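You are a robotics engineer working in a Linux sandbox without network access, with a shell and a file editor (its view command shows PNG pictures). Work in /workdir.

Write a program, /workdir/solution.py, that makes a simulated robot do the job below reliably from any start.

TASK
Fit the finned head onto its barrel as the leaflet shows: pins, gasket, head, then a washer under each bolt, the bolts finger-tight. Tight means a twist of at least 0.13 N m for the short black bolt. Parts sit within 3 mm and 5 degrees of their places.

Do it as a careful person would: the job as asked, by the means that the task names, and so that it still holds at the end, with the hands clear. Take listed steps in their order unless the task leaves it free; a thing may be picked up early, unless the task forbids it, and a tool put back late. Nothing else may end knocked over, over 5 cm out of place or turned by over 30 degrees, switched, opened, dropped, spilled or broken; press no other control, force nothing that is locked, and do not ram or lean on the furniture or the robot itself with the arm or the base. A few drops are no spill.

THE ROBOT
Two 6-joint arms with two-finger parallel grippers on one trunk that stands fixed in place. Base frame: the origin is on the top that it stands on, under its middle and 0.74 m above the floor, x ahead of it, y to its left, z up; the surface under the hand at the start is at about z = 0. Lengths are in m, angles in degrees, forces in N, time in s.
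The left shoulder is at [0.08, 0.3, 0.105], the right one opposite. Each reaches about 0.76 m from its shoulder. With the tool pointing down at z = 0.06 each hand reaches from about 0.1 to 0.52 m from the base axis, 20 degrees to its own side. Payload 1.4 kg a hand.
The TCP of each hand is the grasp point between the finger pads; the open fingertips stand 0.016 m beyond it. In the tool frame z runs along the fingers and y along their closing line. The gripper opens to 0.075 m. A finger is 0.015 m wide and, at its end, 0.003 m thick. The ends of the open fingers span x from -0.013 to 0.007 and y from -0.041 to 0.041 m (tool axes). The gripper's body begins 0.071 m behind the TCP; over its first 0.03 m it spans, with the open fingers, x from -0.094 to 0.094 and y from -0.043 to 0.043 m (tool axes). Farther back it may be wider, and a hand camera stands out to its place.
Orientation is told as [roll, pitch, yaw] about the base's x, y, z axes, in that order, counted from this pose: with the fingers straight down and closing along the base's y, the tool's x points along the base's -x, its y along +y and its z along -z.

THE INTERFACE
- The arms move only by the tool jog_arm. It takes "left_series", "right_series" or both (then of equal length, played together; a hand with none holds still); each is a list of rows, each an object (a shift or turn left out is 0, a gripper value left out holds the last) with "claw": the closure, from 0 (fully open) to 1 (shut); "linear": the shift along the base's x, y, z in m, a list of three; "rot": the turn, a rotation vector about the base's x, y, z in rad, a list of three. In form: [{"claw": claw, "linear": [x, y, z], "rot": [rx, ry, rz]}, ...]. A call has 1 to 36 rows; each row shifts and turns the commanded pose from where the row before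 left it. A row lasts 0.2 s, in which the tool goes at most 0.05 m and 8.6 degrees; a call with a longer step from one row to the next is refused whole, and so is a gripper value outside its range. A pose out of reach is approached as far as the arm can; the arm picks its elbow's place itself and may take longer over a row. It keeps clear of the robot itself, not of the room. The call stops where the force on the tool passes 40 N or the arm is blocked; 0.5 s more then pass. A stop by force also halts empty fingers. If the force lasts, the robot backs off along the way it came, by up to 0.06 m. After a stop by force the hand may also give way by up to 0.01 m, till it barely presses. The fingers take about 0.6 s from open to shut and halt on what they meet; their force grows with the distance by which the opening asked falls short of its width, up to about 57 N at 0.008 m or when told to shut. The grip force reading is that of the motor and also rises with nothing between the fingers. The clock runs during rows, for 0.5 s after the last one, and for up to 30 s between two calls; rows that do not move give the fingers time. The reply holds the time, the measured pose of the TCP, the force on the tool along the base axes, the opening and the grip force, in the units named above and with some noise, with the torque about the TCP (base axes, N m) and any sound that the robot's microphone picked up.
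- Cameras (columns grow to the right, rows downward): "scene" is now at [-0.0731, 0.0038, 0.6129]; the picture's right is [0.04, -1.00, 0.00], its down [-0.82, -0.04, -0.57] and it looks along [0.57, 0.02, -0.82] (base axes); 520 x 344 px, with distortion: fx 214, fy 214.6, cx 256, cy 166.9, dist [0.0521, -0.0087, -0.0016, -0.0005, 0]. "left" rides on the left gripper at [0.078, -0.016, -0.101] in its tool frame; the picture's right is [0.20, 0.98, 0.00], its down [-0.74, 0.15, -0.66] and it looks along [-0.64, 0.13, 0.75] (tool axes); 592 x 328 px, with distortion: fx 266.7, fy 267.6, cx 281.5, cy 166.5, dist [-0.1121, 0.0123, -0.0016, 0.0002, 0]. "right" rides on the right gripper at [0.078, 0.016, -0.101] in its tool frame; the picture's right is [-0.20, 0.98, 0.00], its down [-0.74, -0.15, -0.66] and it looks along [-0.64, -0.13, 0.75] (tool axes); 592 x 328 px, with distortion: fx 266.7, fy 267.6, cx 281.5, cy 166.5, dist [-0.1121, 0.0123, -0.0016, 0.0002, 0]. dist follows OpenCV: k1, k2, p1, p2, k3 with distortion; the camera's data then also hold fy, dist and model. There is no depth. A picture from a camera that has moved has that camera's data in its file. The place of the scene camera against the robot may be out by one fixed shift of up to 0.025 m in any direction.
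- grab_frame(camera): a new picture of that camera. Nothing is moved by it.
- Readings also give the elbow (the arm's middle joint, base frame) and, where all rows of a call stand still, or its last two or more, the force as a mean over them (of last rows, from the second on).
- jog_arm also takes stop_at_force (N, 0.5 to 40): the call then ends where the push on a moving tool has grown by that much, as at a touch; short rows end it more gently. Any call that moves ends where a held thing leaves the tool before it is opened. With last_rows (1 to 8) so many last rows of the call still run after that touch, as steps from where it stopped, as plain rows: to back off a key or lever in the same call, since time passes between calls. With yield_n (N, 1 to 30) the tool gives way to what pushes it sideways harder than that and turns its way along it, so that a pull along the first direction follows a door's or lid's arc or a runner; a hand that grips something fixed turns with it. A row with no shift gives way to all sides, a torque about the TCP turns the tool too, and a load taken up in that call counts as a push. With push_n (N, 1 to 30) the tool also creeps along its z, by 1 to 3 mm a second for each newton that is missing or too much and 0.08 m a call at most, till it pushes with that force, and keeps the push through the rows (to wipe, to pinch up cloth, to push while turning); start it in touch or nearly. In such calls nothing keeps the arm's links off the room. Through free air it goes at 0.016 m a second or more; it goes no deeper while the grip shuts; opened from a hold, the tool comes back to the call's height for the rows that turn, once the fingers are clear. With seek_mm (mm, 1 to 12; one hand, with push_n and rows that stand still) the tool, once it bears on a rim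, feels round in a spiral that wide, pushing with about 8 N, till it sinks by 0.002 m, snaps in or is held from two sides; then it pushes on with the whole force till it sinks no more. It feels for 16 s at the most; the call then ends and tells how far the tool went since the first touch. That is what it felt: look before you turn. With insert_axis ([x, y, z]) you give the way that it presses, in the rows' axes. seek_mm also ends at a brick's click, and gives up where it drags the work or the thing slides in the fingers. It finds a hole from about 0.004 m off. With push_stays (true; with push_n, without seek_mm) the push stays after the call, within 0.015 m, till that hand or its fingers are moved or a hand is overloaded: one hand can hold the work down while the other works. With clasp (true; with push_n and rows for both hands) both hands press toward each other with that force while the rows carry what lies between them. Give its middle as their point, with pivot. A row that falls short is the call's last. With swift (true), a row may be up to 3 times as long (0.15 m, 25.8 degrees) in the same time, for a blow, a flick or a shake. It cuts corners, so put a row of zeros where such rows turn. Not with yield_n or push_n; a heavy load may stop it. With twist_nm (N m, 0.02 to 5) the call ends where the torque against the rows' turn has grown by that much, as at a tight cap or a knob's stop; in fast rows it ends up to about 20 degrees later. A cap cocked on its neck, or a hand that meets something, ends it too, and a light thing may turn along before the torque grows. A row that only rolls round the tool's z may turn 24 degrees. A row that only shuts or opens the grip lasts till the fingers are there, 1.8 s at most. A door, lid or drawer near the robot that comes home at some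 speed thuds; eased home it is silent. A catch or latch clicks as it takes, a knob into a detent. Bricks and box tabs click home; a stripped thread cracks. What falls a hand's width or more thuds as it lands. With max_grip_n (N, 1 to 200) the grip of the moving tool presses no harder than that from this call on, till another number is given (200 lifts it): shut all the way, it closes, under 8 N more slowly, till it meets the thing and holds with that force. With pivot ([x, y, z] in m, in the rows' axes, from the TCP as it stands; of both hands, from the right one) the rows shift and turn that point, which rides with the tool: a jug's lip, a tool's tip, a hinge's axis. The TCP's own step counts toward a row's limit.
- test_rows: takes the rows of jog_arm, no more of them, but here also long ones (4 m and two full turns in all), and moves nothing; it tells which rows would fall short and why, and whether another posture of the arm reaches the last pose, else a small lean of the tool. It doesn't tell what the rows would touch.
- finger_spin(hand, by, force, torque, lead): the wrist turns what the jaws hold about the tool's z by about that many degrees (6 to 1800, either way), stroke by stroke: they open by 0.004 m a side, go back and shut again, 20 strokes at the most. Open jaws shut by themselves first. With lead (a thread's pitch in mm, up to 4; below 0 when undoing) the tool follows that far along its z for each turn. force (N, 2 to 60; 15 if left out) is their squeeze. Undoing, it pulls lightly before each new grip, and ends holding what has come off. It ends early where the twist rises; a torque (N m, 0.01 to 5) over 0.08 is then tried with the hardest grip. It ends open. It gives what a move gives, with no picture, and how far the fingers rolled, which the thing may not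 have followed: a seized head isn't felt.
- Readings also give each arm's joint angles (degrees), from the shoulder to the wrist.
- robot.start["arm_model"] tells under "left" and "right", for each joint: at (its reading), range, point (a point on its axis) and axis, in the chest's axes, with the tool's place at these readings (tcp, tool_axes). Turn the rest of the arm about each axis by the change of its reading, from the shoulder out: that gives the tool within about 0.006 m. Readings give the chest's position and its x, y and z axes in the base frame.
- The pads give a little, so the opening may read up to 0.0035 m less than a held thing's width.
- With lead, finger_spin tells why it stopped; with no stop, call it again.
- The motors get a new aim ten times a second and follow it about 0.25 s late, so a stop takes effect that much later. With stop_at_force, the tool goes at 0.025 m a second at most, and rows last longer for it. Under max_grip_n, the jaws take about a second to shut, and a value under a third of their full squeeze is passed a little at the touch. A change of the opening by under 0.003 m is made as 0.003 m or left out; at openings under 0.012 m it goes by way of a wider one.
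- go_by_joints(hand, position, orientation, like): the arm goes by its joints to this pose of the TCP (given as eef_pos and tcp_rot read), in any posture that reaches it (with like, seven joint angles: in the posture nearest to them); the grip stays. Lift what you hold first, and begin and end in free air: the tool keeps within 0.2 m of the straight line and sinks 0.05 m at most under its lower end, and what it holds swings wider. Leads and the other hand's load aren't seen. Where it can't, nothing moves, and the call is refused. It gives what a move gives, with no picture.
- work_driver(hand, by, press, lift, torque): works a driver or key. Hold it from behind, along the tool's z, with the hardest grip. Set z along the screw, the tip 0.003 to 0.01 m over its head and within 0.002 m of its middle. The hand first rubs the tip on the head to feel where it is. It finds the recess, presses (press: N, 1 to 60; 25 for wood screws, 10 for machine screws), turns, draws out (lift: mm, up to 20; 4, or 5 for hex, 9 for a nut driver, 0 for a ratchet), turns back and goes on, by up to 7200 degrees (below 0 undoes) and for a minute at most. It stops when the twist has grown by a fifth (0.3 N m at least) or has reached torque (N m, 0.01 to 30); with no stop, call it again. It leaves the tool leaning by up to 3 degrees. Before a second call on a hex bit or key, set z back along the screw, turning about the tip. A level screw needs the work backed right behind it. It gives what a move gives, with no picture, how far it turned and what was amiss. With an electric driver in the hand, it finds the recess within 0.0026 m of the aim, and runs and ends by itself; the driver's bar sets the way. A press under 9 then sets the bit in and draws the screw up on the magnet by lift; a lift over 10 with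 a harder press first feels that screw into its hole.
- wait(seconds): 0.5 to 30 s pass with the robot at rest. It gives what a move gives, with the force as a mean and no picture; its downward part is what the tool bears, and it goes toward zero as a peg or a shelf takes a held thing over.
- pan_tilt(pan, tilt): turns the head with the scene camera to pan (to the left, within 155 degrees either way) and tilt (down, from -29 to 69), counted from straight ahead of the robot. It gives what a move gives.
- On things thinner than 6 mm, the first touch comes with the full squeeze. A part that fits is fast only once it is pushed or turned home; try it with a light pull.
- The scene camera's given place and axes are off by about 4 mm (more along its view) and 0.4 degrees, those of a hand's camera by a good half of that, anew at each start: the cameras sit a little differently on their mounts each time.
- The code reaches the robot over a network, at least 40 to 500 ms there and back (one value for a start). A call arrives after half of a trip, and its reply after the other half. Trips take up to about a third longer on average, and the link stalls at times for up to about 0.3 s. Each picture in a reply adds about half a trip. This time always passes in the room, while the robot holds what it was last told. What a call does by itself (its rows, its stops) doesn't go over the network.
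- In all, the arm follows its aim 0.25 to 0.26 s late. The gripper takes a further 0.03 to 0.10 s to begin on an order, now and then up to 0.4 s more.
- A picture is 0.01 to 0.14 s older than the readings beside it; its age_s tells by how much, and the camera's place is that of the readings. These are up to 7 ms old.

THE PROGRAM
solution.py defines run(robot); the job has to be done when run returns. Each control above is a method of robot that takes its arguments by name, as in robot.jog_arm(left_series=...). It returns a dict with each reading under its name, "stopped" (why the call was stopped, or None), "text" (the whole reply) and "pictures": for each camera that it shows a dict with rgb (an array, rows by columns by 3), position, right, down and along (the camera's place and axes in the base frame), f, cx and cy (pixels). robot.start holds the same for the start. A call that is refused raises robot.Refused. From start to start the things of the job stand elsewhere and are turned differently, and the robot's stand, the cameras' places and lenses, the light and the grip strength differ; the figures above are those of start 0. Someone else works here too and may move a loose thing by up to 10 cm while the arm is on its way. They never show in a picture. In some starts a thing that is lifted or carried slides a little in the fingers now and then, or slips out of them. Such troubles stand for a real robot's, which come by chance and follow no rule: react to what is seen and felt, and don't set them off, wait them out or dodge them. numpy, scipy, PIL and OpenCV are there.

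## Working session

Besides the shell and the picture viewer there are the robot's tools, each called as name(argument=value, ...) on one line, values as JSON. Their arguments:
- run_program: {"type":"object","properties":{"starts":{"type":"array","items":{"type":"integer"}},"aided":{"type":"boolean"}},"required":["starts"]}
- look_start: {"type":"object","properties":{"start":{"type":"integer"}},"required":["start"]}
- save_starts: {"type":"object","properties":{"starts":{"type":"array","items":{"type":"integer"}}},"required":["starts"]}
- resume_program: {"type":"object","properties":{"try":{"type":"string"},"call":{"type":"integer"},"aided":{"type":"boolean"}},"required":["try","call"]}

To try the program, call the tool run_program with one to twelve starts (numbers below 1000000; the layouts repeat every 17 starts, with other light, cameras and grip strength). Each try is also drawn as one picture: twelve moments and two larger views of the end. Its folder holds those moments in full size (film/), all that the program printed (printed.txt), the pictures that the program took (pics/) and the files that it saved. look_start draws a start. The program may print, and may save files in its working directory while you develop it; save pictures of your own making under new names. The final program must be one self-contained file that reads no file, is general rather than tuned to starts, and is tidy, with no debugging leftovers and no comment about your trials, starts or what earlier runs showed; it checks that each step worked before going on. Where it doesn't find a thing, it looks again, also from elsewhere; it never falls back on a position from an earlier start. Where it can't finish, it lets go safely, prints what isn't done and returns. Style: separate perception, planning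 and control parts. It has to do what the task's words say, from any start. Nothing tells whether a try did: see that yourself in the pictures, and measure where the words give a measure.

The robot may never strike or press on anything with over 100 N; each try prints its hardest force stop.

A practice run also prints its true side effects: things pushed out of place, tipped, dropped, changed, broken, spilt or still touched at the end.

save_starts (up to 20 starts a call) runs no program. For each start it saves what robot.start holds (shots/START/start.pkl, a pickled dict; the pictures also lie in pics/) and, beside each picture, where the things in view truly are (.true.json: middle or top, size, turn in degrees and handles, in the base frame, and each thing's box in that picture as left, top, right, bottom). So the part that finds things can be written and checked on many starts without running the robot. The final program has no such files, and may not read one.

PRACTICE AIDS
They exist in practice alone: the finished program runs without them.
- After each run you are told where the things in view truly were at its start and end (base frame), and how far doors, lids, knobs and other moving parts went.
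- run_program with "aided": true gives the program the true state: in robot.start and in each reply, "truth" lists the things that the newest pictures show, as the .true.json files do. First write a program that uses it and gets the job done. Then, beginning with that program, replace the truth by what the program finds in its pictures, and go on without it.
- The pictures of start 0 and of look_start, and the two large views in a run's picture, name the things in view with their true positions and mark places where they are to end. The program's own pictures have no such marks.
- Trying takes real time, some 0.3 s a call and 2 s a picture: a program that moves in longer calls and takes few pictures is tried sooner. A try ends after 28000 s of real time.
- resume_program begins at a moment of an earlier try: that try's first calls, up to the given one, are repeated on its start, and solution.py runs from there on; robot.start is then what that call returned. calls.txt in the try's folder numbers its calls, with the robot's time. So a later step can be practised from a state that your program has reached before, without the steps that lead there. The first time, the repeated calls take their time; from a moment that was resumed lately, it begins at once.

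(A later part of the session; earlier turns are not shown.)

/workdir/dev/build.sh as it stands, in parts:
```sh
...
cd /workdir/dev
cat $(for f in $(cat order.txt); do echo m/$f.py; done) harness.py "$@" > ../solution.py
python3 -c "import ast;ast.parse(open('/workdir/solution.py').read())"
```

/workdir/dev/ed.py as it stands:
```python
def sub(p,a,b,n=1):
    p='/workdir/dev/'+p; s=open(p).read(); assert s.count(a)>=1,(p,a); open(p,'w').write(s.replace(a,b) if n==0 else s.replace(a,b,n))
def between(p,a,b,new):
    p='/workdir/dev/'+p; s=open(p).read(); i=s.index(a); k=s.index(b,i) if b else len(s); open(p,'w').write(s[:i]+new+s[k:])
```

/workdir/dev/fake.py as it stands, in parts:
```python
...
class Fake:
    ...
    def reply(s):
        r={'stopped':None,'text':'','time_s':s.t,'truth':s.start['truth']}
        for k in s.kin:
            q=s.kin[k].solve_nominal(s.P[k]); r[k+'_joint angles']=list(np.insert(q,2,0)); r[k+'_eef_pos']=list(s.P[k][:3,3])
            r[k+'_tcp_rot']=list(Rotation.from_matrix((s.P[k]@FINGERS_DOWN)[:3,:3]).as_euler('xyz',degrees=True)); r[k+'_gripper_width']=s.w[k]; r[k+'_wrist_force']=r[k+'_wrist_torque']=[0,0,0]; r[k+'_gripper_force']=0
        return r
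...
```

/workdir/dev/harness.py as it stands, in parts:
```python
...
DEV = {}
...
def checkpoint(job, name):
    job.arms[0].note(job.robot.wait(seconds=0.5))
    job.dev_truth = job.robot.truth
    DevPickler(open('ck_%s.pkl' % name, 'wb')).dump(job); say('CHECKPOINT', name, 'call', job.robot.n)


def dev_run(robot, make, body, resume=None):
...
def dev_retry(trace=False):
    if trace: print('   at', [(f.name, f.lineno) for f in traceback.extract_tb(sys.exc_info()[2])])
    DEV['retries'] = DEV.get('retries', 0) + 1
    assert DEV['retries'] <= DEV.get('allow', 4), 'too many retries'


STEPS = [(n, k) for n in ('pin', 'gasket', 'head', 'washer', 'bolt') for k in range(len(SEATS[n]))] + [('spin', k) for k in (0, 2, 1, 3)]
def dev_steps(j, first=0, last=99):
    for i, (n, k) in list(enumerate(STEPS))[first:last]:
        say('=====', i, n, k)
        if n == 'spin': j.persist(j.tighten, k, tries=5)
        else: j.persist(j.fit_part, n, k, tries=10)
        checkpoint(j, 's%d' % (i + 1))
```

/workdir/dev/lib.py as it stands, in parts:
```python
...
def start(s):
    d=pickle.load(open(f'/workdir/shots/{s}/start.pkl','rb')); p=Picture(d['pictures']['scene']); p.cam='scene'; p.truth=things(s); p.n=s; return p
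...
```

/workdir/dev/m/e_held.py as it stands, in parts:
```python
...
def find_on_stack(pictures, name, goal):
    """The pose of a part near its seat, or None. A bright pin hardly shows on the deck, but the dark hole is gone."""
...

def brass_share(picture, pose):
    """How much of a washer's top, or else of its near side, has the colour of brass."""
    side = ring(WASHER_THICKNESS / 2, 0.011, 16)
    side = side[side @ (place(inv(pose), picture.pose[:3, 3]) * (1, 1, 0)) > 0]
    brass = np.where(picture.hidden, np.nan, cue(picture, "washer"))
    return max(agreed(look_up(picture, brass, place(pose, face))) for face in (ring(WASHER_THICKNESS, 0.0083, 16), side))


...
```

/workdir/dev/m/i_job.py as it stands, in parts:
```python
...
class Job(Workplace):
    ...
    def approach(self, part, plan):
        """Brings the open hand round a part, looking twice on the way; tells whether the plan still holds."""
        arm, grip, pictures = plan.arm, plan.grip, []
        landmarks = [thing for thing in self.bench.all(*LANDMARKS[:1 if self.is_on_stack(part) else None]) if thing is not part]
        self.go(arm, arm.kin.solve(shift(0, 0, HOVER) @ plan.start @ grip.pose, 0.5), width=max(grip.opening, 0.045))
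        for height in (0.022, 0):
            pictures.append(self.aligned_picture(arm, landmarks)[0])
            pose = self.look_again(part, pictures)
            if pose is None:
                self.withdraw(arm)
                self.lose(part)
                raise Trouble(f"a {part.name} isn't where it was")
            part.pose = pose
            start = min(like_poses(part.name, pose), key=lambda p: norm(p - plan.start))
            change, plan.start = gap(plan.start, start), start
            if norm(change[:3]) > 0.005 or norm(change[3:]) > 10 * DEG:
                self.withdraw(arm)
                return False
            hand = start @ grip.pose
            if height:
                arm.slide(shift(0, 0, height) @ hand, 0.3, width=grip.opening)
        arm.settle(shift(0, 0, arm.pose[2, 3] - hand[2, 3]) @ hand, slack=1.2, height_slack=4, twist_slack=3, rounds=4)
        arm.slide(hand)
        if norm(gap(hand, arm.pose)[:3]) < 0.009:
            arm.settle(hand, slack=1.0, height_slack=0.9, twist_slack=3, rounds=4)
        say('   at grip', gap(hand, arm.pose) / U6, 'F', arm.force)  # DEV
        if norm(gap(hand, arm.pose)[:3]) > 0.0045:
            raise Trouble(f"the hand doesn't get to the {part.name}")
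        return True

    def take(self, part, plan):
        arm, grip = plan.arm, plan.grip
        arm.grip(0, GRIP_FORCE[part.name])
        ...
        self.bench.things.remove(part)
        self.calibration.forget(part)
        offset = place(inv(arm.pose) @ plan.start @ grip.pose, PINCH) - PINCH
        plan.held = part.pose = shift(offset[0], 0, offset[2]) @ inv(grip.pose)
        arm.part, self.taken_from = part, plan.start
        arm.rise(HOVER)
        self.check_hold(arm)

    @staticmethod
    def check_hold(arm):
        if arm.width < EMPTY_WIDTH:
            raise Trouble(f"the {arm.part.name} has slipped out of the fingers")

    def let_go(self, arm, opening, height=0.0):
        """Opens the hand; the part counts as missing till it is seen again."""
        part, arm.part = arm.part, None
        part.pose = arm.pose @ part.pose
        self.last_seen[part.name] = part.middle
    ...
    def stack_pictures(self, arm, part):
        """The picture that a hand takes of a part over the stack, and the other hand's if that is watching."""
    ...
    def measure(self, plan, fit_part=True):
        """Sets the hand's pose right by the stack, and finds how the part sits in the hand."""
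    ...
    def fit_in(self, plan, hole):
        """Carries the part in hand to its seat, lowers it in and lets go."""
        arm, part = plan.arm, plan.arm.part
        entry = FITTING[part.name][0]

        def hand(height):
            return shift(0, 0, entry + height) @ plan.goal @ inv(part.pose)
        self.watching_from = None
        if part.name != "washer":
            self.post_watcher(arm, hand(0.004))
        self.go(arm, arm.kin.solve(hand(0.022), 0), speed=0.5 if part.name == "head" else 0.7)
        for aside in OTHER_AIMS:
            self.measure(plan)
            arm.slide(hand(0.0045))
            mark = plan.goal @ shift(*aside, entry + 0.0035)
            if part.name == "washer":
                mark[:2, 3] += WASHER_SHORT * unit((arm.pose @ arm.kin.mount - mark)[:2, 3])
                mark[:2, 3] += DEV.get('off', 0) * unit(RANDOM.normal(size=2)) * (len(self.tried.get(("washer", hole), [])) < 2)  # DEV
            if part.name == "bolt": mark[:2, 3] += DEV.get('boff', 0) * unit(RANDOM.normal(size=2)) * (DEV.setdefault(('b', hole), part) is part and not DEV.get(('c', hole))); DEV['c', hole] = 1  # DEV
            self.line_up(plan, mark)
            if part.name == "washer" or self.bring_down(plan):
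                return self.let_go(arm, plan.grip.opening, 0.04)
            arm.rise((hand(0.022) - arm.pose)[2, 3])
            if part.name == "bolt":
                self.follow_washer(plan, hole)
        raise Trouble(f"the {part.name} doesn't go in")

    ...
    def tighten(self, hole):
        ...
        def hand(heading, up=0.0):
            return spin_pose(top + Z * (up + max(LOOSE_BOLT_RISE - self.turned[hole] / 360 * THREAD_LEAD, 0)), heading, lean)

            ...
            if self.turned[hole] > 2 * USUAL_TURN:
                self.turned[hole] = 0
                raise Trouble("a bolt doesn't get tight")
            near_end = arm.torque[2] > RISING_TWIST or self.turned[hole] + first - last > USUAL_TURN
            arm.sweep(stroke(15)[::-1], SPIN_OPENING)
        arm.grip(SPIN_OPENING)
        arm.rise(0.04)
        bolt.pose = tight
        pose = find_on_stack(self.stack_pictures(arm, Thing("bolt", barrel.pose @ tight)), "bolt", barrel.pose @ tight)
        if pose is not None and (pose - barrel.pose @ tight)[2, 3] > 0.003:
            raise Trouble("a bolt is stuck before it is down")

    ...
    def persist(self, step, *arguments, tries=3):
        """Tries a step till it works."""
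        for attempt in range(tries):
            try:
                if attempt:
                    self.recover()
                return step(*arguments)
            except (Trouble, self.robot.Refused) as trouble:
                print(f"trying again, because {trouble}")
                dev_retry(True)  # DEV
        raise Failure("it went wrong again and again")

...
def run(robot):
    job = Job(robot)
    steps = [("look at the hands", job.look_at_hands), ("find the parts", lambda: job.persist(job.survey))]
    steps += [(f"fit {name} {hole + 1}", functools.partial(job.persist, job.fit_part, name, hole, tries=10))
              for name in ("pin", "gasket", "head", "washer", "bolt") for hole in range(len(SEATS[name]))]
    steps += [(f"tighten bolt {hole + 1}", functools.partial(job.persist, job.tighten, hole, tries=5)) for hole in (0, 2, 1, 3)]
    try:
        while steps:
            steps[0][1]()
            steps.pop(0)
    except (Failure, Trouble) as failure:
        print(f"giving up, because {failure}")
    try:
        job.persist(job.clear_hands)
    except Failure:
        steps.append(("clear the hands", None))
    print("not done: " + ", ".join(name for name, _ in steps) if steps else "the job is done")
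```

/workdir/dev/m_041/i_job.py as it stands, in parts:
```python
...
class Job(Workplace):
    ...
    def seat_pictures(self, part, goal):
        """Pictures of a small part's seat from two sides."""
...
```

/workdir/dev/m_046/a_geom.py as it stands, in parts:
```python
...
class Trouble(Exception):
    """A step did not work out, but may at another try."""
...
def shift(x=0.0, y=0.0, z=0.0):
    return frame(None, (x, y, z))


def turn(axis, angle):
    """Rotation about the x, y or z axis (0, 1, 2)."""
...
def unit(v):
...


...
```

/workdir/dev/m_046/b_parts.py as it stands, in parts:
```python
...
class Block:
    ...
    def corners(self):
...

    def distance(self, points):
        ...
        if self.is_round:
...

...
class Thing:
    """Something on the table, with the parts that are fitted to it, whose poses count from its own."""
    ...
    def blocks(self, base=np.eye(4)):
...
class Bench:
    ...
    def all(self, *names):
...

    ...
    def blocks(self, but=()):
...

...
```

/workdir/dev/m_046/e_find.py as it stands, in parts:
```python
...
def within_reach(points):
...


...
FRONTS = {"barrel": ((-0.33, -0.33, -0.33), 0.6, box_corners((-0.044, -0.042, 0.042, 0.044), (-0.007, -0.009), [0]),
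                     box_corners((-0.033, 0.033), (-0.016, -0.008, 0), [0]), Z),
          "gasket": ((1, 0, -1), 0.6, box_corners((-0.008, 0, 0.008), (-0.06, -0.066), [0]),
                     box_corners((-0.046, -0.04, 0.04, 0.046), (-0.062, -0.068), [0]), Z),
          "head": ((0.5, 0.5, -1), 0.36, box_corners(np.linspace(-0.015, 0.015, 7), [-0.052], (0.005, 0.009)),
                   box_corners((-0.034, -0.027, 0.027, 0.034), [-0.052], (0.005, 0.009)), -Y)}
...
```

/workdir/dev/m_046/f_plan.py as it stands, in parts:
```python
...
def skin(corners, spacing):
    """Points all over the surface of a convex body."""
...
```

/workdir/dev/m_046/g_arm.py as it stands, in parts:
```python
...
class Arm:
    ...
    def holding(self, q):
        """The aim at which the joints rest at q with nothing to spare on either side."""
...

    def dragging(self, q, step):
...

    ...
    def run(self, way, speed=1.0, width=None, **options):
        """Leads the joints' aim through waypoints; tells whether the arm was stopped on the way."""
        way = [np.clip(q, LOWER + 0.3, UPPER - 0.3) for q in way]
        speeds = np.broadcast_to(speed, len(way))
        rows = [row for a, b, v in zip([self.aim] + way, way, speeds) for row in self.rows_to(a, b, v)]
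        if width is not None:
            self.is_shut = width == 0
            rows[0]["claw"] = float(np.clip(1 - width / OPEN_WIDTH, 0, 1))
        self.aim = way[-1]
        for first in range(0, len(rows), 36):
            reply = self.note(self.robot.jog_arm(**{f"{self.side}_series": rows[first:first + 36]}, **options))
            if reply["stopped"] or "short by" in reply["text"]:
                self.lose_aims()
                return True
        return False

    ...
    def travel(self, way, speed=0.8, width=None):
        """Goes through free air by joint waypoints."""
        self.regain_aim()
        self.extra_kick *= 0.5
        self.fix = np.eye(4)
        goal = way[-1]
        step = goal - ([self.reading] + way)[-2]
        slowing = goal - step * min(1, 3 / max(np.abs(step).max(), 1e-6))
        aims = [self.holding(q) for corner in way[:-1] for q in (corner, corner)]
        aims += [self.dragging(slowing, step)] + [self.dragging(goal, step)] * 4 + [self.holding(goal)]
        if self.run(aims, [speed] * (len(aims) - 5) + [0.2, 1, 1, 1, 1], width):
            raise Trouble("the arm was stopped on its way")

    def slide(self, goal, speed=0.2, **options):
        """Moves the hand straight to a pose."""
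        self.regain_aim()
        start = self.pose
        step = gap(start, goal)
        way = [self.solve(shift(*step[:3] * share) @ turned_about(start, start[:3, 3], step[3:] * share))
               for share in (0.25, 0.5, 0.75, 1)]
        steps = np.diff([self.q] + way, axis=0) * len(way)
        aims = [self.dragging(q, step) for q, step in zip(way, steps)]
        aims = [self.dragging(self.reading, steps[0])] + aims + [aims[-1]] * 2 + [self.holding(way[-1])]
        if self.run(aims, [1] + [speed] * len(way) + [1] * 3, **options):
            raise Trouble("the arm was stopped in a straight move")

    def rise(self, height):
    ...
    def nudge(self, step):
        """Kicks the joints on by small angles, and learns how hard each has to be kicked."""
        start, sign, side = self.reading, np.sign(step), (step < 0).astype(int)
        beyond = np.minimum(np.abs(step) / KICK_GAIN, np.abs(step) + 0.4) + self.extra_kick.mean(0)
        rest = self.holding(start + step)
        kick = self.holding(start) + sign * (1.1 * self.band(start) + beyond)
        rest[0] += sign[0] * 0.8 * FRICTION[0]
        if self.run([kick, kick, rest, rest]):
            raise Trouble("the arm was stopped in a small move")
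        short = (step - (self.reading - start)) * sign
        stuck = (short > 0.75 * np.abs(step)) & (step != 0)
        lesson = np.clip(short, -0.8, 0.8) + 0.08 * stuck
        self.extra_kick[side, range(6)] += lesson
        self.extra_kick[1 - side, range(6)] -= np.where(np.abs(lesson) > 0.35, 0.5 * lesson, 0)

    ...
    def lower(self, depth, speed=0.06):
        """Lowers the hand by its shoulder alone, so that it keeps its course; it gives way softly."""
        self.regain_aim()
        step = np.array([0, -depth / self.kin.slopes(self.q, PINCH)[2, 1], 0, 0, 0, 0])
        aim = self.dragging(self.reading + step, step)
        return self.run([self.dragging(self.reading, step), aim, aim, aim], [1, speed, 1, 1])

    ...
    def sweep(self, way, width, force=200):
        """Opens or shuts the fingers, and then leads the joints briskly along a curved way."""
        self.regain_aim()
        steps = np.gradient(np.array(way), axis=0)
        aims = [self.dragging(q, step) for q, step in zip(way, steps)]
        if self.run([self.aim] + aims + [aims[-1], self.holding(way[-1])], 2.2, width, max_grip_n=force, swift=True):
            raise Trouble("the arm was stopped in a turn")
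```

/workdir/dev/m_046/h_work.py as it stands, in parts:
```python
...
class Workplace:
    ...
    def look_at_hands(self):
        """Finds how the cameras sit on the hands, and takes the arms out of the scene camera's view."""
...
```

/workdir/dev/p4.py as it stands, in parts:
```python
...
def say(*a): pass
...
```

```bash
cd /workdir/dev; grep -n "class Trouble" -A12 m/a_geom.py; cat > t1.py <<'E'
from ed import *
J='m/i_job.py'; A='m/g_arm.py'
between(J,'''        pose = find_on_stack(self.stack_pictures(arm, Thing("bolt", barrel.pose @ tight))''','''    @staticmethod
    def holds_bolt''','''        down = Thing("bolt", barrel.pose @ tight)
        if (stands_proud(self.stack_pictures(arm, down), down.pose)
                and stands_proud(self.seat_pictures(Thing("bolt", shift(0, 0, 0.015) @ down.pose)), down.pose)):
            raise Trouble("a bolt is stuck before it is down")

''')
sub('m/e_held.py','''def brass_share(''','''def stands_proud(pictures, goal):
    """Whether a bolt is seen higher than it should be."""
    pose = find_on_stack(pictures, "bolt", goal)
    return pose is not None and (pose - goal)[2, 3] > 0.003


def brass_share(''')
sub(J,'''            except (Trouble, self.robot.Refused) as trouble:
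''','''            except Failure:
                raise
            except Exception as trouble:
''')
sub(J,"    except (Failure, Trouble) as failure:","    except Exception as failure:")
sub(A,"tells whether the arm was stopped on the way.","tells why the arm stopped short, if it did.")
sub(A,'''                return True
        return False

    # -- moves''','''                return (reply["stopped"] or "fell short of its aim").split(";")[0]
        return None

    def run_through(self, way, speed=1.0, width=None, **options):
        reason = self.run(way, speed, width, **options)
        if reason:
            raise Trouble(f"the arm {reason}")

    # -- moves''')
sub(A,'''        if self.run(aims, [speed] * (len(aims) - 5) + [0.2, 1, 1, 1, 1], width):
            raise Trouble("the arm was stopped on its way")
''','''        self.run_through(aims, [speed] * (len(aims) - 5) + [0.2, 1, 1, 1, 1], width)
''')
sub(A,'''        if self.run(aims, [1] + [speed] * len(way) + [1] * 3, **options):
            raise Trouble("the arm was stopped in a straight move")
''','''        self.run_through(aims, [1] + [speed] * len(way) + [1] * 3, **options)
''')
sub(A,'''        if self.run([kick, kick, rest, rest]):
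            raise Trouble("the arm was stopped in a small move")
''','''        self.run_through([kick, kick, rest, rest])
''')
sub(A,'''        if self.run([self.aim] + aims + [aims[-1], self.holding(way[-1])], 2.2, width, max_grip_n=force, swift=True):
            raise Trouble("the arm was stopped in a turn")''','''        self.run_through([self.aim] + aims + [aims[-1], self.holding(way[-1])], 2.2, width, max_grip_n=force, swift=True)''')
sub(A,"        return self.run([self.dragging(self.reading, step), aim, aim, aim]","        self.run([self.dragging(self.reading, step), aim, aim, aim]")
sub(J,'''            self.measure(plan)
            arm.slide(hand(0.0045))
''','''            self.measure(plan)
            dev_fault(part.name)  # DEV
            arm.slide(hand(0.0045))
''')
sub('harness.py','''    if trace: print('   at',''','''    if isinstance(sys.exc_info()[1], AssertionError): raise
    if not isinstance(sys.exc_info()[1], Trouble): traceback.print_exc(file=sys.stdout)
    if trace: print('   at',''')
sub('harness.py','''STEPS = [''','''def dev_fault(name):
    if name in DEV.get('faults', []):
        DEV['faults'].remove(name); raise Trouble('INJECTED fault with ' + name)


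STEPS = [''')
E
python3 t1.py; grep -n "\.lower(" m/*.py | grep -v "^m/g_arm.py.*def"; cat > x15.py <<'E'


def body(j):
    DEV['max_calls'] = 1500; DEV['allow'] = 16
    h = int(j.robot.start['left_eef_pos'][2] * 1e4 + j.robot.start['right_eef_pos'][2] * 1e4)
    rng = np.random.default_rng(h)
    DEV['faults'] = [str(n) for n in rng.choice(['pin', 'gasket', 'head', 'washer', 'bolt'], 2, replace=False)]
    moved = str(rng.choice(['pin', 'gasket', 'head', 'washer', 'bolt']))
    DEV['boff'] = 0.0024 * (h % 3 == 1); say('FAULTS', DEV['faults'], 'MOVED', moved, DEV['boff'])
    try:
        j.look_at_hands(); j.persist(j.survey); checkpoint(j, 's0')
        if j.bench.all(moved):
            t = j.bench.all(moved)[0]
            for _ in range(200):
                pose = shift(*rng.uniform(0.03, 0.09) * unit(rng.normal(size=2))) @ t.pose @ turn(2, rng.uniform(-20, 20) * (moved in FRONTS))
                body = np.vstack([skin(b.corners(), 0.01) for b in Thing(moved, pose).blocks()])
                if within_reach(pose[None, :3, 3])[0] and min(b.distance(body).min() for b in j.bench.blocks([t]) if b.corners()[:, 2].max() > 0.025) > 0.02:
                    say('MOVED', moved, (pose - t.pose)[:2, 3]); t.pose = pose; break
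        dev_steps(j)
    except (Trouble, Failure) as e: say('GAVE UP', e)
    j.persist(j.clear_hands)


def run(robot): dev_run(robot, Job, body)
E
./build.sh x15.py; cat p4.py; (OMP_NUM_THREADS=1 python3 p4.py 3 4 > /tmp/a.out &  OMP_NUM_THREADS=1 python3 p4.py 5 11 10 > /tmp/b.out; wait); cat /tmp/a.out /tmp/b.out | cut -c1-400
```

```text
21:class Trouble(Exception):
22-    """A step did not work out, but may at another try."""
23-
24-
25-class NoRoom(Trouble):
26-    """An arm can't get where it is wanted."""
27-
28-
29-class Failure(Exception):
30-    """The job can't be finished."""
31-
32-
33-# ---------------------------------------------------------------- geometry
m/g_arm.py:172:            self.lower(-height, 0.2)
m/i_job.py:140:        arm.lower(0.009)
m/i_job.py:251:            arm.lower(height() - entry + 0.007)
m/i_job.py:255:            arm.lower(0.007)
m/i_job.py:258:            arm.lower(height() - max(release, entry - 0.014) + 0.0035)
# dry run of the whole job's planning on believed layouts
exec(open('off.py').read())
from multiprocessing import Pool
def say(*a): pass
RUNS={0:'045_start51',1:'045_start52',2:'041_start36',3:'045_start37',4:'045_start55',5:'041_start39',6:'045_start57',7:'045_start58',8:'041_start42',9:'045_start60',10:'045_start61',11:'045_start45',12:'041_start46',13:'041_start47',14:'045_start48',15:'045_start49',16:'045_start50'}
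def mk(s):
    old=load(RUNS[s],'s0'); R=type('R',(),{'start':pickle.load(open(f'/workdir/shots/{s}/start.pkl','rb'))}); j=Job(R); j.bench.things=old.bench.things; j.moves=[]
    for a,o in zip(j.arms,old.arms):
        a.kin.set_flaws(o.kin.flaws); a.lens=a.picture(R.start['pictures'][a.side]); a.reading=PARKED.copy(); a.width=.03
        def travel(way,a=a,**k): a.reading=way[-1].copy(); j.moves.append(len(way))
        a.travel=travel
    if s==4: j.bench.things.append(Thing('pin',lying('pin',j.bench['gasket board'].blocks(),np.array([[.385,.194,0]]),np.array([14.]))[0]))
    def ap(a,*x):
        p=copy.copy(a.lens); p.pose=a.kin.true(a.q)@a.kin.mount; return p,True
    j.aligned_picture=ap
    return j
def dry(j,n,k,watch=True):
    o=''
    for _ in range(4):
        part,plan=j.plan(n,SEATS[n][k],[]); arm=plan.arm; g=plan.grip
        o+='%s%.1f%s'%(arm.side[0],plan.cost,'' if plan.rest is None else ('L' if g.width>.05 else 'e' if g in GRIPS[n] else 's')+'>')
        arm.width=max(g.opening,.045); j.go(arm,arm.kin.solve(shift(0,0,HOVER)@plan.start@g.pose,.5)); j.bench.things.remove(part); arm.part=part; part.pose=plan.held; arm.width=g.width
        if plan.rest is None:
            e=FITTING[n][0]; j.watching_from=None
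            if n!='washer' and watch:
                j.post_watcher(arm,shift(0,0,e+.004)@plan.goal@g.pose); o+='' if j.watching_from is not None else '(blind)'
            j.go(arm,arm.kin.solve(shift(0,0,e+.022)@plan.goal@g.pose,0)); arm.part=None; j.bench['barrel'].fitted.append(Thing(n,SEATS[n][k]))
            q=arm.kin.solve(shift(0,0,FITTING[n][1]+.04)@plan.goal@g.pose,0); arm.reading=arm.reading if q is None else q
            return o
        j.go(arm,arm.kin.solve(shift(0,0,HOVER)@plan.goal@g.pose,0)); arm.part=None; part.pose=plan.rest; j.bench.things.append(part)
    return o+'LOOP'
def job(s):
    j=mk(s); out=[]; t=time.process_time(); worst=0
    for n,k in STEPS:
        t1=time.process_time()
        try:
            if n=='spin':
                b=j.bench['barrel']; bolt=j.fitted('bolt',k); tight=shift(0,0,-LOOSE_BOLT_RISE)@SEATS['bolt'][k]; top=place(b.pose@tight,BOLT_LENGTH*Z)
                arm,lean,first,last=j.plan_strokes(bolt,top); j.park(arm.partner); j.go(arm,arm.kin.solve(spin_pose(top+.0365*Z,first,lean),0)); bolt.pose=tight; o='%s%d'%(arm.side[0],lean)
            else: o=dry(j,n,k)
        except (Trouble,Failure,IndexError) as e:
            o='!!'+str(e)
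            for a in j.arms: a.part=None; a.reading=PARKED.copy()
            if n!='spin': j.bench['barrel'].fitted.append(Thing(n,SEATS[n][k]))
        worst=max(worst,time.process_time()-t1); out.append(('| '+n[0].upper()+' ')*(k==0)+o)
    return s,' '.join(out),'%.0fs/%.0fs'%(time.process_time()-t,worst)
if __name__=='__main__':
  for r in Pool(int(__import__('os').environ.get('P',2))).imap(job,[int(a) for a in sys.argv[1:]] or range(17)): print(*r,flush=True)
3 | P l0.4 l0.1 | G l0.4 | H r1.0(blind) | W r1.3 r1.1 l1.7 r2.3 | B r1.7 r2.7s>r1.1 r3.1s>r1.0 r3.9s>r1.1(blind) | S l13 l13 l13 l20 102s/26s
4 | P l0.1 l2.9 | G l0.7 | H r0.5 | W r1.0 r1.4 r2.2 r1.7 | B r0.4 r1.3 r1.1 r5.6s>r0.9 | S l27 l27 l34 l20 64s/10s
5 | P l0.2 l0.1 | G l0.4 | H r0.1 | W r1.1 r1.7 r1.5 r1.0 | B r0.4 r0.6 r3.2s>r0.9 r4.3s>r0.9 | S l20 l13 l20 l13 64s/13s
11 | P l0.3 l0.1 | G l0.4 | H r0.5 | W r0.6 r0.7 r1.4 r1.1 | B r0.6 r2.6s>r1.0 r2.6s>r1.0 r2.7s>r1.0 | S r6 l20 r13 l6 87s/24s
10 | P l0.4 l0.3 | G l0.4 | H r0.3 | W r1.1 r1.5 r1.9 r1.3 | B r0.6 r2.5s>r1.0 r2.3s>r0.7 r2.8s>r1.0 | S l20 l13 l13 l13 85s/23s
```

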